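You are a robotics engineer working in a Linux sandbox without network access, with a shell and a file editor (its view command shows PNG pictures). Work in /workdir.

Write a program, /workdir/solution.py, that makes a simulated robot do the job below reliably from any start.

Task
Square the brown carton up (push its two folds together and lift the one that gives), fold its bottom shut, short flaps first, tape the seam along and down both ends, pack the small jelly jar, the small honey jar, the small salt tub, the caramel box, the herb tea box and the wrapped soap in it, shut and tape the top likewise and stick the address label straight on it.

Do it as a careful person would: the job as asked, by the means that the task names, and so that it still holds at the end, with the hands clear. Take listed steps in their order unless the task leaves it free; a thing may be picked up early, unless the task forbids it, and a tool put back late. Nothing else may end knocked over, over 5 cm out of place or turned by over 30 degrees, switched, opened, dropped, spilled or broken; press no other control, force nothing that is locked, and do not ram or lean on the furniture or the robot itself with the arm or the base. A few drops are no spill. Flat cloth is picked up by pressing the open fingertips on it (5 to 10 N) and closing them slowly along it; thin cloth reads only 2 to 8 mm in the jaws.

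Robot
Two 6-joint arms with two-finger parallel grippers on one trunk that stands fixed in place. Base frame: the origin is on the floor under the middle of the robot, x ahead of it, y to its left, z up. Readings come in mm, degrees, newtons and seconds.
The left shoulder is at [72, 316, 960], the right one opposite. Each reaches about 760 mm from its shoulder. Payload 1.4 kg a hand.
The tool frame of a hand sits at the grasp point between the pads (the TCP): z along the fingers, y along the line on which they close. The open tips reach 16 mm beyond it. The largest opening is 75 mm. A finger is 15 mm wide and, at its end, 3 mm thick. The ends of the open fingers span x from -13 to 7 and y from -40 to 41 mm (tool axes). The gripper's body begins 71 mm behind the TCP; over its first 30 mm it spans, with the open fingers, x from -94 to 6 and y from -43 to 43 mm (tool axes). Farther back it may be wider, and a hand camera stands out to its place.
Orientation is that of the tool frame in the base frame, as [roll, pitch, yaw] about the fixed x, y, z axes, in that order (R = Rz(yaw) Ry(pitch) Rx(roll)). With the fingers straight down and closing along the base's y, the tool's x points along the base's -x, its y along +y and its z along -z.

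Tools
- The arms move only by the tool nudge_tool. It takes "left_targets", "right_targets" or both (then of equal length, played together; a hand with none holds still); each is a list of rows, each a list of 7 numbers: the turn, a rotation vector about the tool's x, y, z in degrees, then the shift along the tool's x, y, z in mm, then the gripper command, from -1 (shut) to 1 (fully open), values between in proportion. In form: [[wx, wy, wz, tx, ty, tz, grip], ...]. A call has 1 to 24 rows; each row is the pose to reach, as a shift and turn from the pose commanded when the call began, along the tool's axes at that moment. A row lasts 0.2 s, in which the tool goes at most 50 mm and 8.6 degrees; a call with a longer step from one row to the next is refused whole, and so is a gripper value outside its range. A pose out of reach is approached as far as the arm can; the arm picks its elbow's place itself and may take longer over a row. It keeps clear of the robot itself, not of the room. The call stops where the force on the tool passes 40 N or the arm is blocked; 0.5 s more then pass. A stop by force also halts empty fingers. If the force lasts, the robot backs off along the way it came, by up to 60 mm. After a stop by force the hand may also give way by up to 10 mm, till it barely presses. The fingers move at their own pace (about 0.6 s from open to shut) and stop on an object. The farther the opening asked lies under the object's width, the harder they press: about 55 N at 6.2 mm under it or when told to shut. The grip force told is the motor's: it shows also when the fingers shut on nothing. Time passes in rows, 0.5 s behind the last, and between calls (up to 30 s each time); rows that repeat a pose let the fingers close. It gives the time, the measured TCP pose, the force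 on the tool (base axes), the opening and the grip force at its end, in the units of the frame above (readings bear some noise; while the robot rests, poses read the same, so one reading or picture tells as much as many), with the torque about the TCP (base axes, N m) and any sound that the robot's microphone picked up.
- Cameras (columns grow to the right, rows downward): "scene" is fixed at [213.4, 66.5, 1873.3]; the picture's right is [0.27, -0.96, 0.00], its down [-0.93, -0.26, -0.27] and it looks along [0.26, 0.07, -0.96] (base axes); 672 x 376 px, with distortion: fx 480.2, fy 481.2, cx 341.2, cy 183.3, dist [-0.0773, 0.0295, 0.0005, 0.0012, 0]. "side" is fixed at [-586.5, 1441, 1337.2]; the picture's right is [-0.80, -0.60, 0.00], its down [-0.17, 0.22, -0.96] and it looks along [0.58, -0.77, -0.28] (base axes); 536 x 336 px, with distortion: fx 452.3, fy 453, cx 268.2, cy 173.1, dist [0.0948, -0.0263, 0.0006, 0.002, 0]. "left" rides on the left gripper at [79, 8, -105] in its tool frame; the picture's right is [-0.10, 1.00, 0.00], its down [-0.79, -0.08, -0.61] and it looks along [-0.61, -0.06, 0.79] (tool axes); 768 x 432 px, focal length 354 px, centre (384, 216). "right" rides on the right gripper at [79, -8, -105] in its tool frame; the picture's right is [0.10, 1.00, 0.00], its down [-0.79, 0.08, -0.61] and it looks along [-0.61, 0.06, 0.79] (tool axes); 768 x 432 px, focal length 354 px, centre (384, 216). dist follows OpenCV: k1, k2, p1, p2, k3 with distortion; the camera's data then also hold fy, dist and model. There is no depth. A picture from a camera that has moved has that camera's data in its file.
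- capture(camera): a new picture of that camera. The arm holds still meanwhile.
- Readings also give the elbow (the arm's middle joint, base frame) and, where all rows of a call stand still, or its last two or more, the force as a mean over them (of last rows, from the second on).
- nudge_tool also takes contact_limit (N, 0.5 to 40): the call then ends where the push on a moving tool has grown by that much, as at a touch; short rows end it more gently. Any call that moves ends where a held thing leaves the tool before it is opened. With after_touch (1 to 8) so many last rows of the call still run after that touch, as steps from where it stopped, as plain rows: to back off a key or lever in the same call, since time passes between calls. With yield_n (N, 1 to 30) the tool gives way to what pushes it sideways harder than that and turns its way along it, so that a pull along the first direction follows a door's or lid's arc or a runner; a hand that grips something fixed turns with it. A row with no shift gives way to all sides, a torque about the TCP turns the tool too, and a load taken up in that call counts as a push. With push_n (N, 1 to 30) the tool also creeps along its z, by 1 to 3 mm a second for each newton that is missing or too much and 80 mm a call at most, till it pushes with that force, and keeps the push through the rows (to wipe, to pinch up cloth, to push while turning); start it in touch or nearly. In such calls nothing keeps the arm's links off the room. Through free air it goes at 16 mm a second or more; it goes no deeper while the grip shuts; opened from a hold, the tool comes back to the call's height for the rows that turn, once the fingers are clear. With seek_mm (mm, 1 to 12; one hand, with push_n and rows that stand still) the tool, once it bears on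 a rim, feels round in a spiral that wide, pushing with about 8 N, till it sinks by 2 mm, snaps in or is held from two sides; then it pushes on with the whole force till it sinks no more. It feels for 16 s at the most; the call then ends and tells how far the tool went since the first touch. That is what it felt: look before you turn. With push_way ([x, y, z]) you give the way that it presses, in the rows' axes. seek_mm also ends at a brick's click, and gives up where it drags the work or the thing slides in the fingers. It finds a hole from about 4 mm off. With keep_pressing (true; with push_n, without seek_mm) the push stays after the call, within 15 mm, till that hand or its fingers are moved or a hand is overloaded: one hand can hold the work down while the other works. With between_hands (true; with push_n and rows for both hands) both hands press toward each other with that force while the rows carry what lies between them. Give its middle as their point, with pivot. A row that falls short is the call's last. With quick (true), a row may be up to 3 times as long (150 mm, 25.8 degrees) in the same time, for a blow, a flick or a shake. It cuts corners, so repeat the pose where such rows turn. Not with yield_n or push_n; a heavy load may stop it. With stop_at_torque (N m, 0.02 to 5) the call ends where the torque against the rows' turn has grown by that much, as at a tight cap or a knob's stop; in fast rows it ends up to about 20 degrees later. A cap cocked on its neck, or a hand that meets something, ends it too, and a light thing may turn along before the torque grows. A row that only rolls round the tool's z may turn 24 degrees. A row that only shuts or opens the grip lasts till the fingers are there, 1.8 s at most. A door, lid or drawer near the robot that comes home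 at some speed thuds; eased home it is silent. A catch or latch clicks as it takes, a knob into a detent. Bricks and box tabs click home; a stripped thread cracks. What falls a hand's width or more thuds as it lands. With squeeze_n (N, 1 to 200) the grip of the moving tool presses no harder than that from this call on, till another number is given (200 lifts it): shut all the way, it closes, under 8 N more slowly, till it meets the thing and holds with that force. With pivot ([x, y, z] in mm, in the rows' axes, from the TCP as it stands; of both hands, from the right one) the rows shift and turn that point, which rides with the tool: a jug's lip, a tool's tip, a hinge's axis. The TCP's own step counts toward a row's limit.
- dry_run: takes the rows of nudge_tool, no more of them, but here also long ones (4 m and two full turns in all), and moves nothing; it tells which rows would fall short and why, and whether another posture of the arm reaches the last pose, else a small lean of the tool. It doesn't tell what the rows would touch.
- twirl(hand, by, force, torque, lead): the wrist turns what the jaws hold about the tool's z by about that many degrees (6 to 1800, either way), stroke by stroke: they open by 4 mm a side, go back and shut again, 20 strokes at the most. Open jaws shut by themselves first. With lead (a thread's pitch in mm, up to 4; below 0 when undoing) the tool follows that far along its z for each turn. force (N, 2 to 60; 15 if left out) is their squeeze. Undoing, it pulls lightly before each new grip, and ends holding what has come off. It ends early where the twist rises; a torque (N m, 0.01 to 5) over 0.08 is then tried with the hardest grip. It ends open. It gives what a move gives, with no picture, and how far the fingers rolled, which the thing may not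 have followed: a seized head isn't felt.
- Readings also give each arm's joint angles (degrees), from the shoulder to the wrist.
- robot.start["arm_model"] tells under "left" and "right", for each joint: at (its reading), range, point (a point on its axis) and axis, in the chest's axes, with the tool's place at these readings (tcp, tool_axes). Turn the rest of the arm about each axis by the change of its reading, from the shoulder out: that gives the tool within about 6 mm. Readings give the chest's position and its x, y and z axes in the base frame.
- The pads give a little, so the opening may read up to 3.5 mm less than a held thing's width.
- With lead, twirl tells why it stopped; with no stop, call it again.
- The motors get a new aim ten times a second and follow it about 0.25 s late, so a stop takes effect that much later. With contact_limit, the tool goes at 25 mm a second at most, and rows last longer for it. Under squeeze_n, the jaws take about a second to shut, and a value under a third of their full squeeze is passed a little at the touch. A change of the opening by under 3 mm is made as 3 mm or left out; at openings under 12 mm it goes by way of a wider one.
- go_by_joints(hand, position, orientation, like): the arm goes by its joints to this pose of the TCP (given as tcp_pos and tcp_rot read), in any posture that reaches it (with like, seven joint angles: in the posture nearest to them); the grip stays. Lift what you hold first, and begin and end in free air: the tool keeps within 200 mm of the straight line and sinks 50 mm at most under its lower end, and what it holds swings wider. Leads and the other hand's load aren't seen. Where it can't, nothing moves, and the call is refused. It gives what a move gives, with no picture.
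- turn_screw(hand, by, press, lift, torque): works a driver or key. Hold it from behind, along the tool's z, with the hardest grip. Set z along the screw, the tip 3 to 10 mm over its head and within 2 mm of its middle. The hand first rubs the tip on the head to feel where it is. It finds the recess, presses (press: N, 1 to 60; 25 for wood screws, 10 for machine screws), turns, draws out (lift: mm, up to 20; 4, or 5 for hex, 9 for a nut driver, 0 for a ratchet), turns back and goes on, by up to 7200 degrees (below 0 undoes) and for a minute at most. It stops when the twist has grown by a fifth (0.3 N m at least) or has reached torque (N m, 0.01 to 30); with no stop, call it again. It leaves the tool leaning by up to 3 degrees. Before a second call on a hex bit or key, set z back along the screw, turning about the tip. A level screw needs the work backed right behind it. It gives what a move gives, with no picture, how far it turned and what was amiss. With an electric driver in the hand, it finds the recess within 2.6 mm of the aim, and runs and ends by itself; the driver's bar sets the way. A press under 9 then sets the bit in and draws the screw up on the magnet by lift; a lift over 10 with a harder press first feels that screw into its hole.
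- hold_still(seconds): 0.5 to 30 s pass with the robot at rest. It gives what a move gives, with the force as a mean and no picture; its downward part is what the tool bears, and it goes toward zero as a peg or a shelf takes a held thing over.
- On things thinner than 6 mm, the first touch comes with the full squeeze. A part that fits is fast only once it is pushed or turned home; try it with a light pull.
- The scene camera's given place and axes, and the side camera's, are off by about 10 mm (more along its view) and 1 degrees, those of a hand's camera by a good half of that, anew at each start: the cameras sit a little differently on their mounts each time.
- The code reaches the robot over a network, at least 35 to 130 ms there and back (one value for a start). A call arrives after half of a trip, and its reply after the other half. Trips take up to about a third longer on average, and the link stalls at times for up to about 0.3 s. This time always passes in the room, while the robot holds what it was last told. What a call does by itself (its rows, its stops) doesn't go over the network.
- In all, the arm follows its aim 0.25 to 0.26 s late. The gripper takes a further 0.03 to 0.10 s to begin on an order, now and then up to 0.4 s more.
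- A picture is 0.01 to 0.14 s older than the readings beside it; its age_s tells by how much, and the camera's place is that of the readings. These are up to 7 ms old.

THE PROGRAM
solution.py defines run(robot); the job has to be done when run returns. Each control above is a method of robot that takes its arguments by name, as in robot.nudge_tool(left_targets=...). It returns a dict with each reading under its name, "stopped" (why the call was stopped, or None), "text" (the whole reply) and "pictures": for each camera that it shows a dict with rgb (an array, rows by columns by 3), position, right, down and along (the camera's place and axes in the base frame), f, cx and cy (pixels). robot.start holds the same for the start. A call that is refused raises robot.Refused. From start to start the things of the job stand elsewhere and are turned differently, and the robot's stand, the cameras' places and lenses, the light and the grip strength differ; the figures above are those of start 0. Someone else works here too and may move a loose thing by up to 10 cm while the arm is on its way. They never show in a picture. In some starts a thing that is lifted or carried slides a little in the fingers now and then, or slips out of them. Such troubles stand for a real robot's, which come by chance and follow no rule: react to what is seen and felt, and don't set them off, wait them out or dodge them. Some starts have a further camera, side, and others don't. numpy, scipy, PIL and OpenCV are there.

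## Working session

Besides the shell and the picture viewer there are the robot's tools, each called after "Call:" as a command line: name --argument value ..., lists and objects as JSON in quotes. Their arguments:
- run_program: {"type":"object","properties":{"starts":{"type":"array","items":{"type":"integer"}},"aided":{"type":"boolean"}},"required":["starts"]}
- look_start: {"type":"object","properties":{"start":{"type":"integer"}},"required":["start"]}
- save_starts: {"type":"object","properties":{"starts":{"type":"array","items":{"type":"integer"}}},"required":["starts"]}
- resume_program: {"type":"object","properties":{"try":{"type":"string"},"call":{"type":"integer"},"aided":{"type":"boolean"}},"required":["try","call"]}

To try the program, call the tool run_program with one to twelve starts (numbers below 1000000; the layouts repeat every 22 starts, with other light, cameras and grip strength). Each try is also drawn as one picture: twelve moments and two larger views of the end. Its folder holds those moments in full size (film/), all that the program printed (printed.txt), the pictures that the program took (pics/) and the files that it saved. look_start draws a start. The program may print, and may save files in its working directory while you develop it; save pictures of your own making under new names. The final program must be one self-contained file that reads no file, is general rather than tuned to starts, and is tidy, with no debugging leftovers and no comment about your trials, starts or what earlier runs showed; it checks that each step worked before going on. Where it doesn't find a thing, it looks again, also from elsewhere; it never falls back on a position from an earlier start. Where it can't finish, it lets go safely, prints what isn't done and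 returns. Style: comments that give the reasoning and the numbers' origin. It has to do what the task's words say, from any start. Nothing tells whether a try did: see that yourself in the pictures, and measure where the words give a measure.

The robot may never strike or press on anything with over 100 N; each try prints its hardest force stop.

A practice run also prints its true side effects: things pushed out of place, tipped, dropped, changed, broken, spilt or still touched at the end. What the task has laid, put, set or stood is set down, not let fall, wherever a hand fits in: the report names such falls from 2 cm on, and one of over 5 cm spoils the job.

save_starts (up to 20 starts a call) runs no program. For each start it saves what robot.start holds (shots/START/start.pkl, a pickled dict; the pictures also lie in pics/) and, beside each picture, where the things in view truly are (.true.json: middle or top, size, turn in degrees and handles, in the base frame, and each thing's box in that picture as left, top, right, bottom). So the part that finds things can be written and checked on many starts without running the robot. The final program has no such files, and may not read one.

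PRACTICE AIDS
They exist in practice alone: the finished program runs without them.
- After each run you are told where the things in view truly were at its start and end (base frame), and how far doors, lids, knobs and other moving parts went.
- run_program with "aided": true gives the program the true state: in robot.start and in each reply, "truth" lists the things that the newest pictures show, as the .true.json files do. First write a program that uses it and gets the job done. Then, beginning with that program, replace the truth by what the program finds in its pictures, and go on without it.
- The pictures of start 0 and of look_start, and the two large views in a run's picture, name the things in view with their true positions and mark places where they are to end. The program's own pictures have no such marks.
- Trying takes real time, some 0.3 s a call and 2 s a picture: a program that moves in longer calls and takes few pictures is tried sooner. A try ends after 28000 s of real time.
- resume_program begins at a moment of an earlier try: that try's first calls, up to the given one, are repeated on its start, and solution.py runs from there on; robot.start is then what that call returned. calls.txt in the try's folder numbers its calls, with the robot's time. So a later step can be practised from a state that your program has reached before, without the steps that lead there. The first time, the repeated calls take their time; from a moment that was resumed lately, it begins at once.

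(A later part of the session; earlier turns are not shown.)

Call:
run_program --starts '[23,31,36,37,38,39,40,41,42,43,26,35]' --aided true

```text
start 23: the program ran to its end; ended at 1025 s after 745 calls; force stops 0; side effects: none; picture: runs/107_start23/film.png
truly, at the start (base frame, mm): brown carton middle [539.0, -40.0, 722.0], turned -100.0 degrees; small jelly jar middle [438.0, 242.0, 751.0], turned -137.0 degrees; brown carton inside top [495.0, -32.0, 798.0], turned -100.0 degrees; small honey jar middle [545.0, 365.0, 751.0], turned -42.0 degrees; small salt tub middle [525.0, 496.0, 750.0], turned 70.0 degrees; caramel box middle [377.0, -52.0, 750.0], turned -107.0 degrees; herb tea box middle [419.0, -373.0, 752.0], turned -89.0 degrees; wrapped soap middle [419.0, -461.0, 737.0], turned -116.0 degrees; address label middle [659.0, 353.0, 795.0], turned -99.0 degrees; brown carton left bottom flap middle [461.0, 9.0, 728.0], turned to 0.0 degrees (shut 90.0, open 0.0); brown carton front bottom flap middle [452.0, -25.0, 722.0], turned to 0.0 degrees (shut 90.0, open 0.0); brown carton back bottom flap middle [427.0, -173.0, 731.0], turned to 0.0 degrees (shut 90.0, open 0.0); brown carton left wall middle [545.0, -5.0, 728.0], turned to 2.0 degrees (shut 90.0, open 0.0); brown carton back wall middle [514.0, -188.0, 731.0], turned to 178.0 degrees (shut 90.0, open 0.0); brown carton left top flap middle [629.0, -19.0, 728.0], turned to 0.0 degrees (shut 90.0, open 0.0); label feeder middle [685.0, 349.0, 757.0], turned -99.0 degrees
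truly, at the end (base frame, mm): brown carton middle [459.0, -119.0, 772.0], turned 147.0 degrees; small jelly jar middle [578.0, -54.0, 758.0], turned 103.0 degrees; brown carton inside top [501.0, -55.0, 728.0], turned 147.0 degrees; small honey jar middle [471.0, 22.0, 758.0], turned -143.0 degrees; small salt tub middle [528.0, -18.0, 753.0], turned 6.0 degrees; caramel box middle [425.0, -57.0, 757.0], turned 49.0 degrees; herb tea box middle [543.0, -119.0, 759.0], turned -35.0 degrees; wrapped soap middle [490.0, -76.0, 740.0], turned 146.0 degrees; address label middle [526.0, -25.0, 825.0], turned -123.0 degrees; brown carton front top flap middle [480.0, -87.0, 823.0], turned to 90.3 degrees (shut 90.0, open 0.0); brown carton right top flap middle [439.0, -12.0, 819.0], turned to 90.0 degrees (shut 90.0, open 0.0); brown carton right wall middle [407.0, 8.0, 772.0], turned to 88.6 degrees (shut 90.0, open 0.0); brown carton left top flap middle [561.0, -95.0, 819.0], turned to 90.0 degrees (shut 90.0, open 0.0); brown carton front bottom flap middle [480.0, -87.0, 722.0], turned to 90.0 degrees (shut 90.0, open 0.0)
truly, parts that move: brown carton left bottom flap turns from 90 (shut) to 0 (open) degrees: 0 at the start, -4.7 to 120.9 on the way, 89.7 at the end; brown carton front bottom flap turns from 90 (shut) to 0 (open) degrees: 0 at the start, -1.4 to 90.3 on the way, 90 at the end; brown carton back bottom flap turns from 90 (shut) to 0 (open) degrees: 0 at the start, -1.5 to 90.3 on the way, 90 at the end; brown carton left wall turns from 90 (shut) to 0 (open) degrees: 2 at the start, 2 to 135 on the way, 88.6 at the end; brown carton back wall turns from 90 (shut) to 0 (open) degrees: 178 at the start, 45 to 178 on the way, 91.4 at the end;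 brown carton left top flap turns from 90 (shut) to 0 (open) degrees: 0 at the start, 0 to 105 on the way, 90 at the end; brown carton right bottom flap turns from 90 (shut) to 0 (open) degrees: -0 at the start, -0 to 117.8 on the way, 89.7 at the end; brown carton right wall turns from 90 (shut) to 0 (open) degrees: 2 at the start, 2 to 135 on the way, 88.6 at the end
DONE 1025

start 31: the program ran to its end; ended at 379 s after 285 calls; force stops 0; side effects: none; picture: runs/107_start31/film.png
truly, at the start (base frame, mm): brown carton middle [477.0, 170.0, 722.0], turned -54.0 degrees; small jelly jar middle [419.0, 429.0, 751.0], turned -41.0 degrees; brown carton inside top [441.0, 144.0, 798.0], turned -54.0 degrees; small honey jar middle [410.0, 520.0, 751.0], turned 40.0 degrees; small salt tub middle [551.0, 598.0, 750.0], turned -99.0 degrees; caramel box middle [364.0, 2.0, 750.0], turned -71.0 degrees; herb tea box middle [366.0, -135.0, 752.0], turned -157.0 degrees; wrapped soap middle [386.0, -399.0, 737.0], turned -124.0 degrees; address label middle [563.0, 470.0, 795.0], turned -73.0 degrees; brown carton left wall middle [457.0, 199.0, 728.0], turned to 2.0 degrees (shut 90.0, open 0.0); brown carton left bottom flap middle [388.0, 149.0, 728.0], turned to 0.0 degrees (shut 90.0, open 0.0); brown carton front bottom flap middle [405.0, 119.0, 722.0], turned to 0.0 degrees (shut 90.0, open 0.0); brown carton back bottom flap middle [493.0, -3.0, 731.0], turned to 0.0 degrees (shut 90.0, open 0.0); brown carton left top flap middle [526.0, 249.0, 728.0], turned to 0.0 degrees (shut 90.0, open 0.0); brown carton front top flap middle [549.0, 222.0, 722.0], turned to 0.0 degrees (shut 90.0, open 0.0); brown carton back wall middle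 [565.0, 49.0, 731.0], turned to 178.0 degrees (shut 90.0, open 0.0)
truly, at the end (base frame, mm): brown carton middle [439.0, -117.0, 846.0], turned -29.0 degrees; small jelly jar middle [419.0, 429.0, 751.0], turned -41.0 degrees; brown carton inside top [476.0, -50.0, 891.0], turned -29.0 degrees; small honey jar middle [410.0, 520.0, 751.0], turned 40.0 degrees; small salt tub middle [551.0, 598.0, 750.0], turned -99.0 degrees; caramel box middle [454.0, -376.0, 750.0], turned -91.0 degrees; herb tea box middle [510.0, -407.0, 752.0], turned -169.0 degrees; wrapped soap middle [386.0, -399.0, 737.0], turned -124.0 degrees; address label middle [563.0, 470.0, 795.0], turned -73.0 degrees; red tape gun middle [635.0, -269.0, 749.0], turned 59.0 degrees; brown carton right top flap middle [577.0, -107.0, 762.0], turned to -0.0 degrees (shut 90.0, open 0.0); brown carton right bottom flap middle [544.0, -86.0, 894.0], turned to 88.7 degrees (shut 90.0, open 0.0); brown carton front top flap middle [439.0, -117.0, 758.0], turned to 1.4 degrees (shut 90.0, open 0.0); brown carton left wall middle [382.0, 3.0, 846.0], turned to 87.5 degrees (shut 90.0, open 0.0); brown carton left bottom flap middle [414.0, -17.0, 894.0], turned to 88.7 degrees (shut 90.0, open 0.0); brown carton front bottom flap middle [454.0, -91.0, 920.0], turned to 52.8 degrees (shut 90.0, open 0.0)
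truly, parts that move: brown carton left wall turns from 90 (shut) to 0 (open) degrees: 2 at the start, 2 to 135 on the way, 87.5 at the end; brown carton left bottom flap turns from 90 (shut) to 0 (open) degrees: 0 at the start, -2.9 to 100.4 on the way, 88.7 at the end; brown carton front bottom flap turns from 90 (shut) to 0 (open) degrees: 0 at the start, 0 to 90.3 on the way, 52.8 at the end; brown carton back bottom flap turns from 90 (shut) to 0 (open) degrees: 0 at the start, -1.2 to 90.3 on the way, 48.9 at the end; brown carton left top flap turns from 90 (shut) to 0 (open) degrees: 0 at the start, 0 to 1.7 on the way, 1.2 at the end; brown carton front top flap turns from 90 (shut) to 0 (open) degrees: 0 at the start, 0 to 2 on the way, 1.4 at the end; brown carton back wall turns from 90 (shut) to 0 (open) degrees: 178 at the start, 45 to 178 on the way, 92.5 at the end; brown carton right bottom flap turns from 90 (shut) to 0 (open) degrees: -0 at the start, -0.1 to 122.9 on the way, 88.7 at the end
FAILED seal Failed('the tape gun could not be picked up')

start 36: the program ran to its end; ended at 886 s after 624 calls; force stops 0; side effects: parcel back is still touched; parcel back top is still touched; picture: runs/107_start36/film.png
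truly, at the start (base frame, mm): brown carton middle [459.0, 228.0, 722.0], turned -63.0 degrees; small jelly jar middle [320.0, 163.0, 751.0], turned -97.0 degrees; brown carton inside top [419.0, 208.0, 798.0], turned -63.0 degrees; small honey jar middle [337.0, 466.0, 751.0], turned -79.0 degrees; small salt tub middle [395.0, 702.0, 750.0], turned -75.0 degrees; caramel box middle [318.0, 17.0, 750.0], turned -112.0 degrees; herb tea box middle [345.0, -109.0, 752.0], turned 135.0 degrees; wrapped soap middle [372.0, -259.0, 737.0], turned 83.0 degrees; address label middle [450.0, 529.0, 795.0], turned -74.0 degrees; brown carton back bottom flap middle [447.0, 54.0, 731.0], turned to 0.0 degrees (shut 90.0, open 0.0); brown carton right bottom flap middle [466.0, 25.0, 724.0], turned to -0.0 degrees (shut 90.0, open 0.0); brown carton front bottom flap middle [380.0, 188.0, 722.0], turned to 0.0 degrees (shut 90.0, open 0.0); brown carton left bottom flap middle [368.0, 221.0, 728.0], turned to 0.0 degrees (shut 90.0, open 0.0); brown carton back wall middle [526.0, 94.0, 731.0], turned to 178.0 degrees (shut 90.0, open 0.0); brown carton left wall middle [443.0, 259.0, 728.0], turned to 2.0 degrees (shut 90.0, open 0.0); brown carton left top flap middle [519.0, 297.0, 728.0], turned to 0.0 degrees (shut 90.0, open 0.0)
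truly, at the end (base frame, mm): brown carton middle [506.0, -106.0, 769.0], turned 161.0 degrees; small jelly jar middle [591.0, -53.0, 779.0], turned 136.0 degrees; brown carton inside top [534.0, -24.0, 750.0], turned 161.0 degrees; small honey jar middle [468.0, -8.0, 779.0], turned 178.0 degrees; small salt tub middle [529.0, -36.0, 781.0], turned 174.0 degrees; caramel box middle [453.0, -55.0, 763.0], turned 71.0 degrees; herb tea box middle [572.0, -98.0, 765.0], turned 161.0 degrees; wrapped soap middle [513.0, -76.0, 746.0], turned -19.0 degrees; address label middle [450.0, 529.0, 795.0], turned -74.0 degrees; brown carton back top flap middle [537.0, 5.0, 898.0], turned to 7.9 degrees (shut 90.0, open 0.0); brown carton right top flap middle [453.0, -22.0, 833.0], turned to 96.7 degrees (shut 90.0, open 0.0); brown carton front top flap middle [497.0, -131.0, 855.0], turned to 0.8 degrees (shut 90.0, open 0.0); brown carton back wall middle [547.0, 35.0, 815.0], turned to 92.6 degrees (shut 90.0, open 0.0); brown carton left top flap middle [596.0, -83.0, 858.0], turned to 53.4 degrees (shut 90.0, open 0.0); brown carton right wall middle [420.0, 0.0, 792.0], turned to 87.4 degrees (shut 90.0, open 0.0); brown carton back bottom flap middle [540.0, 14.0, 755.0], turned to 89.9 degrees (shut 90.0, open 0.0)
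truly, parts that move: brown carton back bottom flap turns from 90 (shut) to 0 (open) degrees: 0 at the start, -1.4 to 90.3 on the way, 89.9 at the end; brown carton right bottom flap turns from 90 (shut) to 0 (open) degrees: -0 at the start, -0 to 114.1 on the way, 89.8 at the end; brown carton front bottom flap turns from 90 (shut) to 0 (open) degrees: 0 at the start, 0 to 90.3 on the way, 89.9 at the end; brown carton left bottom flap turns from 90 (shut) to 0 (open) degrees: 0 at the start, -5 to 101 on the way, 89.7 at the end; brown carton back wall turns from 90 (shut) to 0 (open) degrees: 178 at the start, 45 to 178 on the way, 92.6 at the end; brown carton left wall turns from 90 (shut) to 0 (open) degrees: 2 at the start, 2 to 135 on the way, 87.5 at the end; brown carton left top flap turns from 90 (shut) to 0 (open) degrees: 0 at the start, 0 to 102.1 on the way, 53.4 at the end; brown carton front top flap turns from 90 (shut) to 0 (open) degrees: 0 at the start, -1.8 to 2 on the way, 0.8 at the end
FAILED long2 Failed('the right hand cannot reach [523. -21. 855.]')

start 37: the program ran to its end; ended at 780 s after 577 calls; force stops 0; side effects: none; picture: runs/107_start37/film.png
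truly, at the start (base frame, mm): brown carton middle [514.0, 193.0, 722.0], turned -101.0 degrees; small jelly jar middle [414.0, 375.0, 751.0], turned 143.0 degrees; brown carton inside top [470.0, 201.0, 798.0], turned -101.0 degrees; small honey jar middle [425.0, 481.0, 751.0], turned 60.0 degrees; small salt tub middle [606.0, 549.0, 750.0], turned -17.0 degrees; caramel box middle [449.0, -266.0, 750.0], turned 98.0 degrees; herb tea box middle [405.0, -102.0, 752.0], turned -83.0 degrees; wrapped soap middle [424.0, -353.0, 737.0], turned 176.0 degrees; address label middle [705.0, 432.0, 795.0], turned -123.0 degrees; brown carton left bottom flap middle [438.0, 244.0, 728.0], turned to 0.0 degrees (shut 90.0, open 0.0); brown carton front bottom flap middle [427.0, 210.0, 722.0], turned to 0.0 degrees (shut 90.0, open 0.0); brown carton left wall middle [521.0, 227.0, 728.0], turned to 2.0 degrees (shut 90.0, open 0.0); brown carton left top flap middle [604.0, 211.0, 728.0], turned to 0.0 degrees (shut 90.0, open 0.0); brown carton back bottom flap middle [398.0, 63.0, 731.0], turned to 0.0 degrees (shut 90.0, open 0.0); brown carton front top flap middle [601.0, 176.0, 722.0], turned to 0.0 degrees (shut 90.0, open 0.0); red tape gun middle [640.0, -270.0, 749.0], turned 45.0 degrees
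truly, at the end (base frame, mm): brown carton middle [381.0, -28.0, 846.0], turned -49.0 degrees; small jelly jar middle [414.0, 375.0, 751.0], turned 143.0 degrees; brown carton inside top [439.0, 22.0, 891.0], turned -49.0 degrees; small honey jar middle [425.0, 481.0, 751.0], turned 60.0 degrees; small salt tub middle [606.0, 549.0, 750.0], turned -17.0 degrees; caramel box middle [415.0, -289.0, 750.0], turned 98.0 degrees; herb tea box middle [417.0, -469.0, 752.0], turned -83.0 degrees; wrapped soap middle [424.0, -353.0, 737.0], turned 176.0 degrees; address label middle [705.0, 432.0, 795.0], turned -123.0 degrees; brown carton left wall middle [367.0, 105.0, 846.0], turned to 88.6 degrees (shut 90.0, open 0.0); brown carton left bottom flap middle [391.0, 76.0, 894.0], turned to 88.1 degrees (shut 90.0, open 0.0); brown carton front bottom flap middle [403.0, -9.0, 921.0], turned to 50.9 degrees (shut 90.0, open 0.0); brown carton back bottom flap middle [490.0, 61.0, 933.0], turned to 19.2 degrees (shut 90.0, open 0.0); brown carton left top flap middle [367.0, 106.0, 761.0], turned to -0.3 degrees (shut 90.0, open 0.0); brown carton right bottom flap middle [489.0, -35.0, 896.0], turned to 85.9 degrees (shut 90.0, open 0.0); brown carton back wall middle [499.0, 70.0, 846.0], turned to 91.4 degrees (shut 90.0, open 0.0)
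truly, parts that move: brown carton left bottom flap turns from 90 (shut) to 0 (open) degrees: 0 at the start, -5 to 120.2 on the way, 88.1 at the end; brown carton front bottom flap turns from 90 (shut) to 0 (open) degrees: 0 at the start, -2.1 to 90.3 on the way, 50.9 at the end; brown carton left wall turns from 90 (shut) to 0 (open) degrees: 2 at the start, 2 to 135 on the way, 88.6 at the end; brown carton left top flap turns from 90 (shut) to 0 (open) degrees: 0 at the start, -0.3 to 0.2 on the way, -0.3 at the end; brown carton back bottom flap turns from 90 (shut) to 0 (open) degrees: 0 at the start, -2.1 to 46.4 on the way, 19.2 at the end; brown carton front top flap turns from 90 (shut) to 0 (open) degrees: 0 at the start, 0 to 6.2 on the way, 5.9 at the end; brown carton right bottom flap turns from 90 (shut) to 0 (open) degrees: -0 at the start, -0 to 119.8 on the way, 85.9 at the end; brown carton right wall turns from 90 (shut) to 0 (open) degrees: 2 at the start, 2 to 135 on the way, 88.6 at the end
FAILED seal Failed('the tape does not cover the seam and its ends')

start 38: the program ran to its end; ended at 281 s after 204 calls; force stops 0; side effects: parcel back is still touched; parcel back bottom is still touched; parcel front bottom is still touched; parcel left bottom is still touched; picture: runs/107_start38/film.png
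truly, at the start (base frame, mm): brown carton middle [555.0, 119.0, 722.0], turned -107.0 degrees; small jelly jar middle [539.0, 518.0, 751.0], turned -166.0 degrees; brown carton inside top [512.0, 132.0, 798.0], turned -107.0 degrees; small honey jar middle [384.0, 335.0, 751.0], turned -179.0 degrees; small salt tub middle [412.0, 531.0, 750.0], turned 56.0 degrees; caramel box middle [450.0, -200.0, 750.0], turned -94.0 degrees; herb tea box middle [382.0, -212.0, 752.0], turned 163.0 degrees; wrapped soap middle [409.0, -370.0, 737.0], turned -78.0 degrees; address label middle [605.0, 385.0, 795.0], turned -90.0 degrees; brown carton back bottom flap middle [426.0, 1.0, 731.0], turned to 0.0 degrees (shut 90.0, open 0.0); brown carton right bottom flap middle [420.0, -34.0, 724.0], turned to -0.0 degrees (shut 90.0, open 0.0); brown carton left bottom flap middle [484.0, 177.0, 728.0], turned to 0.0 degrees (shut 90.0, open 0.0); brown carton front bottom flap middle [470.0, 145.0, 722.0], turned to 0.0 degrees (shut 90.0, open 0.0); brown carton back wall middle [511.0, -25.0, 731.0], turned to 178.0 degrees (shut 90.0, open 0.0); brown carton left wall middle [565.0, 152.0, 728.0], turned to 2.0 degrees (shut 90.0, open 0.0); brown carton back top flap middle [596.0, -51.0, 731.0], turned to 0.0 degrees (shut 90.0, open 0.0)
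truly, at the end (base frame, mm): brown carton middle [454.0, -93.0, 848.0], turned -25.0 degrees; small jelly jar middle [539.0, 518.0, 751.0], turned -166.0 degrees; brown carton inside top [488.0, -24.0, 893.0], turned -25.0 degrees; small honey jar middle [384.0, 335.0, 751.0], turned -179.0 degrees; small salt tub middle [412.0, 531.0, 750.0], turned 56.0 degrees; caramel box middle [485.0, -306.0, 750.0], turned -94.0 degrees; herb tea box middle [413.0, -488.0, 752.0], turned 164.0 degrees; wrapped soap middle [409.0, -370.0, 737.0], turned -78.0 degrees; address label middle [605.0, 385.0, 795.0], turned -90.0 degrees; brown carton front bottom flap middle [465.0, -73.0, 929.0], turned to 37.5 degrees (shut 90.0, open 0.0); brown carton left bottom flap middle [422.0, 5.0, 897.0], turned to 89.9 degrees (shut 90.0, open 0.0); brown carton right bottom flap middle [557.0, -55.0, 895.0], turned to 87.5 degrees (shut 90.0, open 0.0); brown carton left wall middle [388.0, 23.0, 850.0], turned to 88.3 degrees (shut 90.0, open 0.0); brown carton back bottom flap middle [515.0, 24.0, 930.0], turned to 34.5 degrees (shut 90.0, open 0.0); brown carton back wall middle [523.0, 44.0, 848.0], turned to 91.7 degrees (shut 90.0, open 0.0); brown carton right wall middle [590.0, -72.0, 846.0], turned to 88.3 degrees (shut 90.0, open 0.0)
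truly, parts that move: brown carton back bottom flap turns from 90 (shut) to 0 (open) degrees: 0 at the start, -1.7 to 49.3 on the way, 34.5 at the end; brown carton right bottom flap turns from 90 (shut) to 0 (open) degrees: -0 at the start, -0 to 118.6 on the way, 87.5 at the end; brown carton left bottom flap turns from 90 (shut) to 0 (open) degrees: 0 at the start, -2.8 to 115.7 on the way, 89.9 at the end; brown carton front bottom flap turns from 90 (shut) to 0 (open) degrees: 0 at the start, -1.4 to 55.5 on the way, 37.5 at the end; brown carton back wall turns from 90 (shut) to 0 (open) degrees: 178 at the start, 45 to 178 on the way, 91.7 at the end; brown carton left wall turns from 90 (shut) to 0 (open) degrees: 2 at the start, 2 to 135 on the way, 88.3 at the end; brown carton back top flap turns from 90 (shut) to 0 (open) degrees: 0 at the start, 0 to 0 on the way, 0 at the end; brown carton right wall turns from 90 (shut) to 0 (open) degrees: 2 at the start, 2 to 135 on the way, 88.3 at the end
FAILED long Failed('the right hand cannot reach [516. -71. 939.]')

start 39: the program ran to its end; ended at 962 s after 729 calls; force stops 0; side effects: none; picture: runs/107_start39/film.png
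truly, at the start (base frame, mm): brown carton middle [485.0, 75.0, 722.0], turned -90.0 degrees; small jelly jar middle [433.0, 266.0, 751.0], turned -35.0 degrees; brown carton inside top [440.0, 75.0, 798.0], turned -90.0 degrees; small honey jar middle [507.0, 452.0, 751.0], turned -70.0 degrees; small salt tub middle [341.0, 399.0, 750.0], turned 109.0 degrees; caramel box middle [333.0, -496.0, 750.0], turned 93.0 degrees; herb tea box middle [327.0, -334.0, 752.0], turned -88.0 degrees; wrapped soap middle [347.0, -421.0, 737.0], turned 63.0 degrees; address label middle [555.0, 335.0, 795.0], turned -90.0 degrees; brown carton back bottom flap middle [396.0, -75.0, 731.0], turned to 0.0 degrees (shut 90.0, open 0.0); brown carton left bottom flap middle [400.0, 110.0, 728.0], turned to 0.0 degrees (shut 90.0, open 0.0); brown carton back wall middle [485.0, -75.0, 731.0], turned to 178.0 degrees (shut 90.0, open 0.0); brown carton front bottom flap middle [396.0, 75.0, 722.0], turned to 0.0 degrees (shut 90.0, open 0.0); brown carton left wall middle [485.0, 110.0, 728.0], turned to 2.0 degrees (shut 90.0, open 0.0); brown carton back top flap middle [574.0, -75.0, 731.0], turned to 0.0 degrees (shut 90.0, open 0.0); brown carton left top flap middle [570.0, 110.0, 728.0], turned to 0.0 degrees (shut 90.0, open 0.0)
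truly, at the end (base frame, mm): brown carton middle [461.0, -116.0, 772.0], turned 147.0 degrees; small jelly jar middle [592.0, -56.0, 758.0], turned -159.0 degrees; brown carton inside top [503.0, -52.0, 728.0], turned 147.0 degrees; small honey jar middle [469.0, 19.0, 758.0], turned 150.0 degrees; small salt tub middle [532.0, -15.0, 753.0], turned 6.0 degrees; caramel box middle [428.0, -49.0, 757.0], turned 147.0 degrees; herb tea box middle [535.0, -130.0, 759.0], turned -33.0 degrees; wrapped soap middle [488.0, -76.0, 740.0], turned -35.0 degrees; address label middle [523.0, -25.0, 825.0], turned -124.0 degrees; brown carton front top flap middle [482.0, -84.0, 823.0], turned to 90.3 degrees (shut 90.0, open 0.0); brown carton right top flap middle [440.0, -10.0, 819.0], turned to 90.0 degrees (shut 90.0, open 0.0); label feeder middle [581.0, 335.0, 757.0], turned -90.0 degrees; brown carton right wall middle [408.0, 11.0, 772.0], turned to 88.5 degrees (shut 90.0, open 0.0); red tape gun middle [581.0, -358.0, 749.0], turned 51.0 degrees; brown carton left top flap middle [562.0, -92.0, 819.0], turned to 90.0 degrees (shut 90.0, open 0.0); brown carton front bottom flap middle [482.0, -84.0, 722.0], turned to 90.0 degrees (shut 90.0, open 0.0)
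truly, parts that move: brown carton back bottom flap turns from 90 (shut) to 0 (open) degrees: 0 at the start, -0.8 to 90.3 on the way, 90 at the end; brown carton left bottom flap turns from 90 (shut) to 0 (open) degrees: 0 at the start, -2.6 to 135 on the way, 89.7 at the end; brown carton back wall turns from 90 (shut) to 0 (open) degrees: 178 at the start, 45 to 178 on the way, 91.5 at the end; brown carton front bottom flap turns from 90 (shut) to 0 (open) degrees: 0 at the start, -1.5 to 90.3 on the way, 90 at the end; brown carton left wall turns from 90 (shut) to 0 (open) degrees: 2 at the start, 2 to 135 on the way, 88.5 at the end; brown carton back top flap turns from 90 (shut) to 0 (open) degrees: 0 at the start, -2.2 to 90.3 on the way, 90.3 at the end; brown carton left top flap turns from 90 (shut) to 0 (open) degrees: 0 at the start, 0 to 103.4 on the way, 90 at the end; brown carton right bottom flap turns from 90 (shut) to 0 (open) degrees: -0 at the start, -0 to 123.6 on the way, 89.8 at the end
DONE 962

start 40: the program ran to its end; ended at 1006 s after 742 calls; force stops 0; side effects: none; picture: runs/107_start40/film.png
truly, at the start (base frame, mm): brown carton middle [401.0, -1.0, 722.0], turned -63.0 degrees; small jelly jar middle [445.0, 200.0, 751.0], turned -51.0 degrees; brown carton inside top [361.0, -22.0, 798.0], turned -63.0 degrees; small honey jar middle [308.0, 252.0, 751.0], turned -37.0 degrees; small salt tub middle [325.0, 332.0, 750.0], turned -88.0 degrees; caramel box middle [330.0, -249.0, 750.0], turned -175.0 degrees; herb tea box middle [310.0, -385.0, 752.0], turned -171.0 degrees; wrapped soap middle [309.0, -497.0, 737.0], turned 147.0 degrees; address label middle [524.0, 322.0, 795.0], turned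 -61.0 degrees; brown carton back bottom flap middle [391.0, -175.0, 731.0], turned to 0.0 degrees (shut 90.0, open 0.0); brown carton back wall middle [470.0, -134.0, 731.0], turned to 178.0 degrees (shut 90.0, open 0.0); brown carton front bottom flap middle [322.0, -42.0, 722.0], turned to 0.0 degrees (shut 90.0, open 0.0); brown carton left bottom flap middle [309.0, -9.0, 728.0], turned to 0.0 degrees (shut 90.0, open 0.0); brown carton left wall middle [385.0, 30.0, 728.0], turned to 2.0 degrees (shut 90.0, open 0.0); brown carton back top flap middle [549.0, -94.0, 731.0], turned to 0.0 degrees (shut 90.0, open 0.0); brown carton left top flap middle [460.0, 69.0, 728.0], turned to 0.0 degrees (shut 90.0, open 0.0)
truly, at the end (base frame, mm): brown carton middle [436.0, -134.0, 772.0], turned 143.0 degrees; small jelly jar middle [571.0, -85.0, 758.0], turned 174.0 degrees; brown carton inside top [482.0, -72.0, 728.0], turned 143.0 degrees; small honey jar middle [454.0, -1.0, 758.0], turned -68.0 degrees; small salt tub middle [509.0, -36.0, 753.0], turned 128.0 degrees; caramel box middle [400.0, -59.0, 757.0], turned -50.0 degrees; herb tea box middle [514.0, -143.0, 759.0], turned -128.0 degrees; address label middle [499.0, -41.0, 825.0], turned -128.0 degrees; brown carton front top flap middle [459.0, -103.0, 823.0], turned to 90.3 degrees (shut 90.0, open 0.0); label feeder middle [547.0, 335.0, 757.0], turned -61.0 degrees; brown carton right top flap middle [423.0, -26.0, 819.0], turned to 90.0 degrees (shut 90.0, open 0.0); red tape gun middle [521.0, -456.0, 749.0], turned 39.0 degrees; brown carton left top flap middle [539.0, -116.0, 819.0], turned to 90.0 degrees (shut 90.0, open 0.0); brown carton front bottom flap middle [459.0, -103.0, 722.0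], turned to 90.0 degrees (shut 90.0, open 0.0); brown carton right wall middle [392.0, -4.0, 772.0], turned to 88.5 degrees (shut 90.0, open 0.0); brown carton back top flap middle [503.0, -39.0, 823.0], turned to 90.3 degrees (shut 90.0, open 0.0)
truly, parts that move: brown carton back bottom flap turns from 90 (shut) to 0 (open) degrees: 0 at the start, -1.4 to 90.3 on the way, 90 at the end; brown carton back wall turns from 90 (shut) to 0 (open) degrees: 178 at the start, 45 to 178 on the way, 91.5 at the end; brown carton front bottom flap turns from 90 (shut) to 0 (open) degrees: 0 at the start, 0 to 90.3 on the way, 90 at the end; brown carton left bottom flap turns from 90 (shut) to 0 (open) degrees: 0 at the start, -4.3 to 114.3 on the way, 89.7 at the end; brown carton left wall turns from 90 (shut) to 0 (open) degrees: 2 at the start, 2 to 135 on the way, 88.5 at the end; brown carton back top flap turns from 90 (shut) to 0 (open) degrees: 0 at the start, -3.5 to 90.3 on the way, 90.3 at the end; brown carton left top flap turns from 90 (shut) to 0 (open) degrees: 0 at the start, 0 to 103.8 on the way, 90 at the end; brown carton right bottom flap turns from 90 (shut) to 0 (open) degrees: -0 at the start, -0 to 115.4 on the way, 89.7 at the end
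DONE 1006

start 41: the program ran to its end; ended at 507 s after 370 calls; force stops 0; side effects: none; picture: runs/107_start41/film.png
truly, at the start (base frame, mm): brown carton middle [435.0, 75.0, 722.0], turned -90.0 degrees; small jelly jar middle [362.0, 387.0, 751.0], turned 56.0 degrees; brown carton inside top [390.0, 75.0, 798.0], turned -90.0 degrees; small honey jar middle [395.0, 480.0, 751.0], turned 140.0 degrees; small salt tub middle [480.0, 237.0, 750.0], turned -178.0 degrees; caramel box middle [290.0, -399.0, 750.0], turned 2.0 degrees; herb tea box middle [350.0, -337.0, 752.0], turned -87.0 degrees; wrapped soap middle [277.0, -161.0, 737.0], turned -93.0 degrees; address label middle [505.0, 335.0, 795.0], turned -90.0 degrees; brown carton back bottom flap middle [346.0, -75.0, 731.0], turned to 0.0 degrees (shut 90.0, open 0.0); brown carton back wall middle [435.0, -75.0, 731.0], turned to 178.0 degrees (shut 90.0, open 0.0); brown carton front bottom flap middle [346.0, 75.0, 722.0], turned to 0.0 degrees (shut 90.0, open 0.0); brown carton left bottom flap middle [350.0, 110.0, 728.0], turned to 0.0 degrees (shut 90.0, open 0.0); brown carton back top flap middle [524.0, -75.0, 731.0], turned to 0.0 degrees (shut 90.0, open 0.0); brown carton left wall middle [435.0, 110.0, 728.0], turned to 2.0 degrees (shut 90.0, open 0.0); brown carton front top flap middle [524.0, 75.0, 722.0], turned to 0.0 degrees (shut 90.0, open 0.0)
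truly, at the end (base frame, mm): brown carton middle [471.0, -153.0, 833.0], turned 54.0 degrees; small jelly jar middle [362.0, 387.0, 751.0], turned 56.0 degrees; brown carton inside top [552.0, -118.0, 837.0], turned 54.0 degrees; small honey jar middle [395.0, 480.0, 751.0], turned 140.0 degrees; small salt tub middle [305.0, 573.0, 750.0], turned -179.0 degrees; caramel box middle [290.0, -399.0, 750.0], turned 2.0 degrees; herb tea box middle [350.0, -337.0, 752.0], turned -87.0 degrees; wrapped soap middle [355.0, -499.0, 737.0], turned -93.0 degrees; address label middle [505.0, 335.0, 795.0], turned -90.0 degrees; brown carton left wall middle [514.0, -95.0, 945.0], turned to 87.4 degrees (shut 90.0, open 0.0); brown carton left bottom flap middle [551.0, -123.0, 907.0], turned to 89.9 degrees (shut 90.0, open 0.0); brown carton back wall middle [562.0, -29.0, 834.0], turned to 92.6 degrees (shut 90.0, open 0.0); brown carton back bottom flap middle [580.0, -90.0, 832.0], turned to 90.2 degrees (shut 90.0, open 0.0); brown carton front bottom flap middle [534.0, -152.0, 835.0], turned to 90.2 degrees (shut 90.0, open 0.0); brown carton left top flap middle [445.0, -45.0, 945.0], turned to 0.6 degrees (shut 90.0, open 0.0); brown carton back top flap middle [490.0, 23.0, 834.0], turned to 1.1 degrees (shut 90.0, open 0.0)
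truly, parts that move: brown carton back bottom flap turns from 90 (shut) to 0 (open) degrees: 0 at the start, -1.1 to 90.3 on the way, 90.2 at the end; brown carton back wall turns from 90 (shut) to 0 (open) degrees: 178 at the start, 45 to 178 on the way, 92.6 at the end; brown carton front bottom flap turns from 90 (shut) to 0 (open) degrees: 0 at the start, -1.5 to 90.3 on the way, 90.2 at the end; brown carton left bottom flap turns from 90 (shut) to 0 (open) degrees: 0 at the start, -3 to 100.5 on the way, 89.9 at the end; brown carton back top flap turns from 90 (shut) to 0 (open) degrees: 0 at the start, -0.6 to 1.2 on the way, 1.1 at the end; brown carton left wall turns from 90 (shut) to 0 (open) degrees: 2 at the start, 2 to 135 on the way, 87.4 at the end; brown carton front top flap turns from 90 (shut) to 0 (open) degrees: 0 at the start, -0.3 to 0.4 on the way, 0.4 at the end; brown carton right bottom flap turns from 90 (shut) to 0 (open) degrees: -0 at the start, -0 to 116.2 on the way, 90 at the end
FAILED turn Failed('the left hand cannot reach [604. -26. 933.]')

start 42: the program ran to its end; ended at 1024 s after 745 calls; force stops 0; side effects: none; picture: runs/107_start42/film.png
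truly, at the start (base frame, mm): brown carton middle [563.0, 107.0, 722.0], turned -90.0 degrees; small jelly jar middle [356.0, 400.0, 751.0], turned -65.0 degrees; brown carton inside top [518.0, 106.0, 798.0], turned -90.0 degrees; small honey jar middle [409.0, 287.0, 751.0], turned 95.0 degrees; small salt tub middle [439.0, 444.0, 750.0], turned 81.0 degrees; caramel box middle [404.0, -231.0, 750.0], turned 114.0 degrees; herb tea box middle [364.0, -42.0, 752.0], turned 25.0 degrees; wrapped soap middle [388.0, -375.0, 737.0], turned 30.0 degrees; address label middle [553.0, 422.0, 795.0], turned -73.0 degrees; brown carton back bottom flap middle [475.0, -44.0, 731.0], turned to 0.0 degrees (shut 90.0, open 0.0); brown carton left bottom flap middle [478.0, 141.0, 728.0], turned to 0.0 degrees (shut 90.0, open 0.0); brown carton right bottom flap middle [480.0, -79.0, 724.0], turned to -0.0 degrees (shut 90.0, open 0.0); brown carton front bottom flap middle [474.0, 106.0, 722.0], turned to 0.0 degrees (shut 90.0, open 0.0); brown carton left wall middle [563.0, 142.0, 728.0], turned to 2.0 degrees (shut 90.0, open 0.0); brown carton back wall middle [564.0, -43.0, 731.0], turned to 178.0 degrees (shut 90.0, open 0.0); label feeder middle [578.0, 430.0, 757.0], turned -73.0 degrees
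truly, at the end (base frame, mm): brown carton middle [460.0, -118.0, 772.0], turned 149.0 degrees; small jelly jar middle [577.0, -51.0, 758.0], turned 140.0 degrees; brown carton inside top [499.0, -52.0, 728.0], turned 149.0 degrees; small honey jar middle [464.0, 16.0, 758.0], turned -25.0 degrees; small salt tub middle [527.0, -12.0, 753.0], turned -14.0 degrees; caramel box middle [427.0, -51.0, 757.0], turned 150.0 degrees; herb tea box middle [538.0, -113.0, 759.0], turned 56.0 degrees; wrapped soap middle [483.0, -77.0, 740.0], turned -33.0 degrees; address label middle [518.0, -23.0, 825.0], turned -122.0 degrees; brown carton front top flap middle [479.0, -85.0, 823.0], turned to 90.3 degrees (shut 90.0, open 0.0); brown carton right top flap middle [435.0, -12.0, 819.0], turned to 90.0 degrees (shut 90.0, open 0.0); label feeder middle [578.0, 430.0, 757.0], turned -73.0 degrees; brown carton right wall middle [402.0, 7.0, 772.0], turned to 88.5 degrees (shut 90.0, open 0.0); brown carton front bottom flap middle [479.0, -85.0, 722.0], turned to 90.0 degrees (shut 90.0, open 0.0); brown carton left top flap middle [560.0, -90.0, 819.0], turned to 90.0 degrees (shut 90.0, open 0.0); brown carton back top flap middle [516.0, -17.0, 823.0], turned to 90.3 degrees (shut 90.0, open 0.0)
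truly, parts that move: brown carton back bottom flap turns from 90 (shut) to 0 (open) degrees: 0 at the start, -1.4 to 90.3 on the way, 90 at the end; brown carton left bottom flap turns from 90 (shut) to 0 (open) degrees: 0 at the start, -3.3 to 112.2 on the way, 89.7 at the end; brown carton right bottom flap turns from 90 (shut) to 0 (open) degrees: -0 at the start, -0 to 117.3 on the way, 89.7 at the end; brown carton front bottom flap turns from 90 (shut) to 0 (open) degrees: 0 at the start, 0 to 90.3 on the way, 90 at the end; brown carton left wall turns from 90 (shut) to 0 (open) degrees: 2 at the start, 2 to 135 on the way, 88.5 at the end; brown carton back wall turns from 90 (shut) to 0 (open) degrees: 178 at the start, 45 to 178 on the way, 91.5 at the end; brown carton right wall turns from 90 (shut) to 0 (open) degrees: 2 at the start, 2 to 135 on the way, 88.5 at the end; brown carton back top flap turns from 90 (shut) to 0 (open) degrees: 0 at the start, -2.8 to 90.3 on the way, 90.3 at the end
DONE 1024

start 43: the program ran to its end; ended at 1177 s after 865 calls; force stops 0; side effects: none; picture: runs/107_start43/film.png
truly, at the start (base frame, mm): brown carton middle [580.0, 206.0, 722.0], turned -123.0 degrees; small jelly jar middle [390.0, 220.0, 751.0], turned 56.0 degrees; brown carton inside top [543.0, 230.0, 798.0], turned -123.0 degrees; small honey jar middle [477.0, 449.0, 751.0], turned -73.0 degrees; small salt tub middle [429.0, 598.0, 750.0], turned 85.0 degrees; caramel box middle [467.0, -246.0, 750.0], turned -179.0 degrees; herb tea box middle [449.0, -97.0, 752.0], turned -165.0 degrees; wrapped soap middle [432.0, -338.0, 737.0], turned 91.0 degrees; address label middle [676.0, 423.0, 795.0], turned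 -74.0 degrees; brown carton back bottom flap middle [424.0, 128.0, 731.0], turned to 0.0 degrees (shut 90.0, open 0.0); brown carton right bottom flap middle [409.0, 96.0, 724.0], turned to -0.0 degrees (shut 90.0, open 0.0); brown carton front bottom flap middle [505.0, 254.0, 722.0], turned to 0.0 degrees (shut 90.0, open 0.0); brown carton left bottom flap middle [528.0, 281.0, 728.0], turned to 0.0 degrees (shut 90.0, open 0.0); brown carton back wall middle [499.0, 80.0, 731.0], turned to 178.0 degrees (shut 90.0, open 0.0); brown carton right wall middle [480.0, 50.0, 724.0], turned to 2.0 degrees (shut 90.0, open 0.0); brown carton left wall middle [599.0, 235.0, 728.0], turned to 2.0 degrees (shut 90.0, open 0.0)
truly, at the end (base frame, mm): brown carton middle [460.0, -116.0, 772.0], turned 147.0 degrees; small jelly jar middle [590.0, -55.0, 758.0], turned -66.0 degrees; brown carton inside top [502.0, -52.0, 728.0], turned 147.0 degrees; small honey jar middle [471.0, 21.0, 758.0], turned -173.0 degrees; small salt tub middle [532.0, -14.0, 753.0], turned -129.0 degrees; caramel box middle [424.0, -57.0, 757.0], turned -36.0 degrees; herb tea box middle [534.0, -117.0, 759.0], turned -129.0 degrees; wrapped soap middle [479.0, -72.0, 740.0], turned -33.0 degrees; address label middle [521.0, -21.0, 825.0], turned -124.0 degrees; brown carton front top flap middle [481.0, -84.0, 823.0], turned to 90.3 degrees (shut 90.0, open 0.0); brown carton right top flap middle [440.0, -10.0, 819.0], turned to 90.0 degrees (shut 90.0, open 0.0); brown carton right wall middle [407.0, 11.0, 772.0], turned to 88.6 degrees (shut 90.0, open 0.0); brown carton left top flap middle [562.0, -92.0, 819.0], turned to 90.0 degrees (shut 90.0, open 0.0); brown carton front bottom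 flap middle [481.0, -84.0, 722.0], turned to 90.0 degrees (shut 90.0, open 0.0)
truly, parts that move: brown carton back bottom flap turns from 90 (shut) to 0 (open) degrees: 0 at the start, -1.5 to 90.3 on the way, 90 at the end; brown carton right bottom flap turns from 90 (shut) to 0 (open) degrees: -0 at the start, -0 to 118 on the way, 89.7 at the end; brown carton front bottom flap turns from 90 (shut) to 0 (open) degrees: 0 at the start, -1.4 to 90.3 on the way, 90 at the end; brown carton left bottom flap turns from 90 (shut) to 0 (open) degrees: 0 at the start, -4.2 to 117.7 on the way, 89.7 at the end; brown carton back wall turns from 90 (shut) to 0 (open) degrees: 178 at the start, 45 to 178 on the way, 91.4 at the end; brown carton right wall turns from 90 (shut) to 0 (open) degrees: 2 at the start, 2 to 135 on the way, 88.6 at the end; brown carton left wall turns from 90 (shut) to 0 (open) degrees: 2 at the start, 2 to 135 on the way, 88.6 at the end; brown carton right top flap turns from 90 (shut) to 0 (open) degrees: -0 at the start, -0 to 103.4 on the way, 90 at the end
DONE 1177

start 26: the program ran to its end; ended at 822 s after 618 calls; force stops 0; side effects: none; picture: runs/107_start26/film.png
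truly, at the start (base frame, mm): brown carton middle [474.0, 34.0, 722.0], turned -113.0 degrees; small jelly jar middle [358.0, 284.0, 751.0], turned -172.0 degrees; brown carton inside top [433.0, 52.0, 798.0], turned -113.0 degrees; small honey jar middle [567.0, 372.0, 751.0], turned -87.0 degrees; small salt tub middle [332.0, 403.0, 750.0], turned 77.0 degrees; caramel box middle [315.0, -237.0, 750.0], turned -46.0 degrees; herb tea box middle [315.0, -417.0, 752.0], turned 110.0 degrees; wrapped soap middle [310.0, -554.0, 737.0], turned -158.0 degrees; address label middle [563.0, 261.0, 795.0], turned -111.0 degrees; brown carton back bottom flap middle [333.0, -69.0, 731.0], turned to 0.0 degrees (shut 90.0, open 0.0); brown carton back wall middle [415.0, -104.0, 731.0], turned to 178.0 degrees (shut 90.0, open 0.0); brown carton front bottom flap middle [392.0, 69.0, 722.0], turned to 0.0 degrees (shut 90.0, open 0.0); brown carton left bottom flap middle [409.0, 100.0, 728.0], turned to 0.0 degrees (shut 90.0, open 0.0); brown carton back top flap middle [496.0, -139.0, 731.0], turned to 0.0 degrees (shut 90.0, open 0.0); brown carton left wall middle [487.0, 66.0, 728.0], turned to 2.0 degrees (shut 90.0, open 0.0); brown carton front top flap middle [555.0, -1.0, 722.0], turned to 0.0 degrees (shut 90.0, open 0.0)
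truly, at the end (base frame, mm): brown carton middle [403.0, -32.0, 846.0], turned -47.0 degrees; small jelly jar middle [358.0, 284.0, 751.0], turned -172.0 degrees; brown carton inside top [459.0, 20.0, 891.0], turned -47.0 degrees; small honey jar middle [567.0, 372.0, 751.0], turned -87.0 degrees; small salt tub middle [332.0, 403.0, 750.0], turned 77.0 degrees; caramel box middle [421.0, -611.0, 750.0], turned -46.0 degrees; herb tea box middle [315.0, -417.0, 752.0], turned 110.0 degrees; wrapped soap middle [310.0, -554.0, 737.0], turned -158.0 degrees; address label middle [563.0, 261.0, 795.0], turned -111.0 degrees; brown carton left wall middle [382.0, 103.0, 846.0], turned to 90.7 degrees (shut 90.0, open 0.0); brown carton left bottom flap middle [409.0, 76.0, 895.0], turned to 86.4 degrees (shut 90.0, open 0.0); brown carton front bottom flap middle [425.0, -12.0, 921.0], turned to 51.1 degrees (shut 90.0, open 0.0); brown carton back bottom flap middle [505.0, 66.0, 933.0], turned to 19.9 degrees (shut 90.0, open 0.0); brown carton left top flap middle [383.0, 102.0, 761.0], turned to 1.2 degrees (shut 90.0, open 0.0); brown carton back wall middle [514.0, 74.0, 846.0], turned to 89.3 degrees (shut 90.0, open 0.0); brown carton right bottom flap middle [509.0, -33.0, 894.0], turned to 87.7 degrees (shut 90.0, open 0.0)
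truly, parts that move: brown carton back bottom flap turns from 90 (shut) to 0 (open) degrees: 0 at the start, -1.4 to 52 on the way, 19.9 at the end; brown carton back wall turns from 90 (shut) to 0 (open) degrees: 178 at the start, 45 to 178 on the way, 89.3 at the end; brown carton front bottom flap turns from 90 (shut) to 0 (open) degrees: 0 at the start, -0.1 to 90.3 on the way, 51.1 at the end; brown carton left bottom flap turns from 90 (shut) to 0 (open) degrees: 0 at the start, -3.7 to 113.1 on the way, 86.4 at the end; brown carton back top flap turns from 90 (shut) to 0 (open) degrees: 0 at the start, 0 to 8.1 on the way, 6.8 at the end; brown carton left wall turns from 90 (shut) to 0 (open) degrees: 2 at the start, 2 to 135 on the way, 90.7 at the end; brown carton front top flap turns from 90 (shut) to 0 (open) degrees: 0 at the start, 0 to 1.4 on the way, 0.5 at the end; brown carton right bottom flap turns from 90 (shut) to 0 (open) degrees: -0 at the start, -0 to 120.8 on the way, 87.7 at the end
FAILED seal Failed('the tape does not cover the seam and its ends')

start 35: the program ran to its end; ended at 1016 s after 761 calls; force stops 0; side effects: none; picture: runs/107_start35/film.png
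truly, at the start (base frame, mm): brown carton middle [458.0, 78.0, 722.0], turned -99.0 degrees; small jelly jar middle [520.0, 467.0, 751.0], turned 168.0 degrees; brown carton inside top [414.0, 84.0, 798.0], turned -99.0 degrees; small honey jar middle [360.0, 385.0, 751.0], turned 32.0 degrees; small salt tub middle [430.0, 295.0, 750.0], turned -96.0 degrees; caramel box middle [397.0, -253.0, 750.0], turned -8.0 degrees; herb tea box middle [379.0, -349.0, 752.0], turned -65.0 degrees; wrapped soap middle [381.0, -507.0, 737.0], turned -6.0 degrees; address label middle [585.0, 334.0, 795.0], turned -88.0 degrees; brown carton back bottom flap middle [348.0, -57.0, 731.0], turned to 0.0 degrees (shut 90.0, open 0.0); brown carton back wall middle [436.0, -71.0, 731.0], turned to 178.0 degrees (shut 90.0, open 0.0); brown carton left bottom flap middle [380.0, 125.0, 728.0], turned to 0.0 degrees (shut 90.0, open 0.0); brown carton front bottom flap middle [371.0, 91.0, 722.0], turned to 0.0 degrees (shut 90.0, open 0.0); brown carton back top flap middle [524.0, -84.0, 731.0], turned to 0.0 degrees (shut 90.0, open 0.0); brown carton left wall middle [464.0, 112.0, 728.0], turned to 2.0 degrees (shut 90.0, open 0.0); brown carton left top flap middle [548.0, 100.0, 728.0], turned to 0.0 degrees (shut 90.0, open 0.0)
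truly, at the end (base frame, mm): brown carton middle [450.0, -116.0, 772.0], turned 150.0 degrees; small jelly jar middle [564.0, -47.0, 758.0], turned -90.0 degrees; brown carton inside top [489.0, -50.0, 728.0], turned 150.0 degrees; small honey jar middle [457.0, 18.0, 758.0], turned 12.0 degrees; small salt tub middle [519.0, -13.0, 755.0], turned 169.0 degrees; caramel box middle [416.0, -52.0, 757.0], turned 59.0 degrees; herb tea box middle [530.0, -119.0, 759.0], turned -32.0 degrees; wrapped soap middle [480.0, -69.0, 740.0], turned -31.0 degrees; address label middle [505.0, -25.0, 825.0], turned -121.0 degrees; brown carton front top flap middle [469.0, -83.0, 823.0], turned to 90.3 degrees (shut 90.0, open 0.0); brown carton right top flap middle [424.0, -11.0, 819.0], turned to 90.0 degrees (shut 90.0, open 0.0); brown carton right wall middle [391.0, 7.0, 772.0], turned to 88.8 degrees (shut 90.0, open 0.0); brown carton front bottom flap middle [469.0, -83.0, 722.0], turned to 90.0 degrees (shut 90.0, open 0.0); brown carton left top flap middle [551.0, -87.0, 819.0], turned to 90.0 degrees (shut 90.0, open 0.0); label feeder middle [611.0, 336.0, 757.0], turned -88.0 degrees; red tape gun middle [598.0, -341.0, 749.0], turned 45.0 degrees
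truly, parts that move: brown carton back bottom flap turns from 90 (shut) to 0 (open) degrees: 0 at the start, -1.3 to 90.3 on the way, 90 at the end; brown carton back wall turns from 90 (shut) to 0 (open) degrees: 178 at the start, 45 to 178 on the way, 91.2 at the end; brown carton left bottom flap turns from 90 (shut) to 0 (open) degrees: 0 at the start, -3.9 to 116.7 on the way, 89.7 at the end; brown carton front bottom flap turns from 90 (shut) to 0 (open) degrees: 0 at the start, -0.3 to 90.3 on the way, 90 at the end; brown carton back top flap turns from 90 (shut) to 0 (open) degrees: 0 at the start, -1.9 to 90.3 on the way, 90.3 at the end; brown carton left wall turns from 90 (shut) to 0 (open) degrees: 2 at the start, 2 to 135 on the way, 88.8 at the end; brown carton left top flap turns from 90 (shut) to 0 (open) degrees: 0 at the start, 0 to 104.2 on the way, 90 at the end; brown carton right bottom flap turns from 90 (shut) to 0 (open) degrees: -0 at the start, -0 to 117.8 on the way, 89.7 at the end
DONE 1016
```

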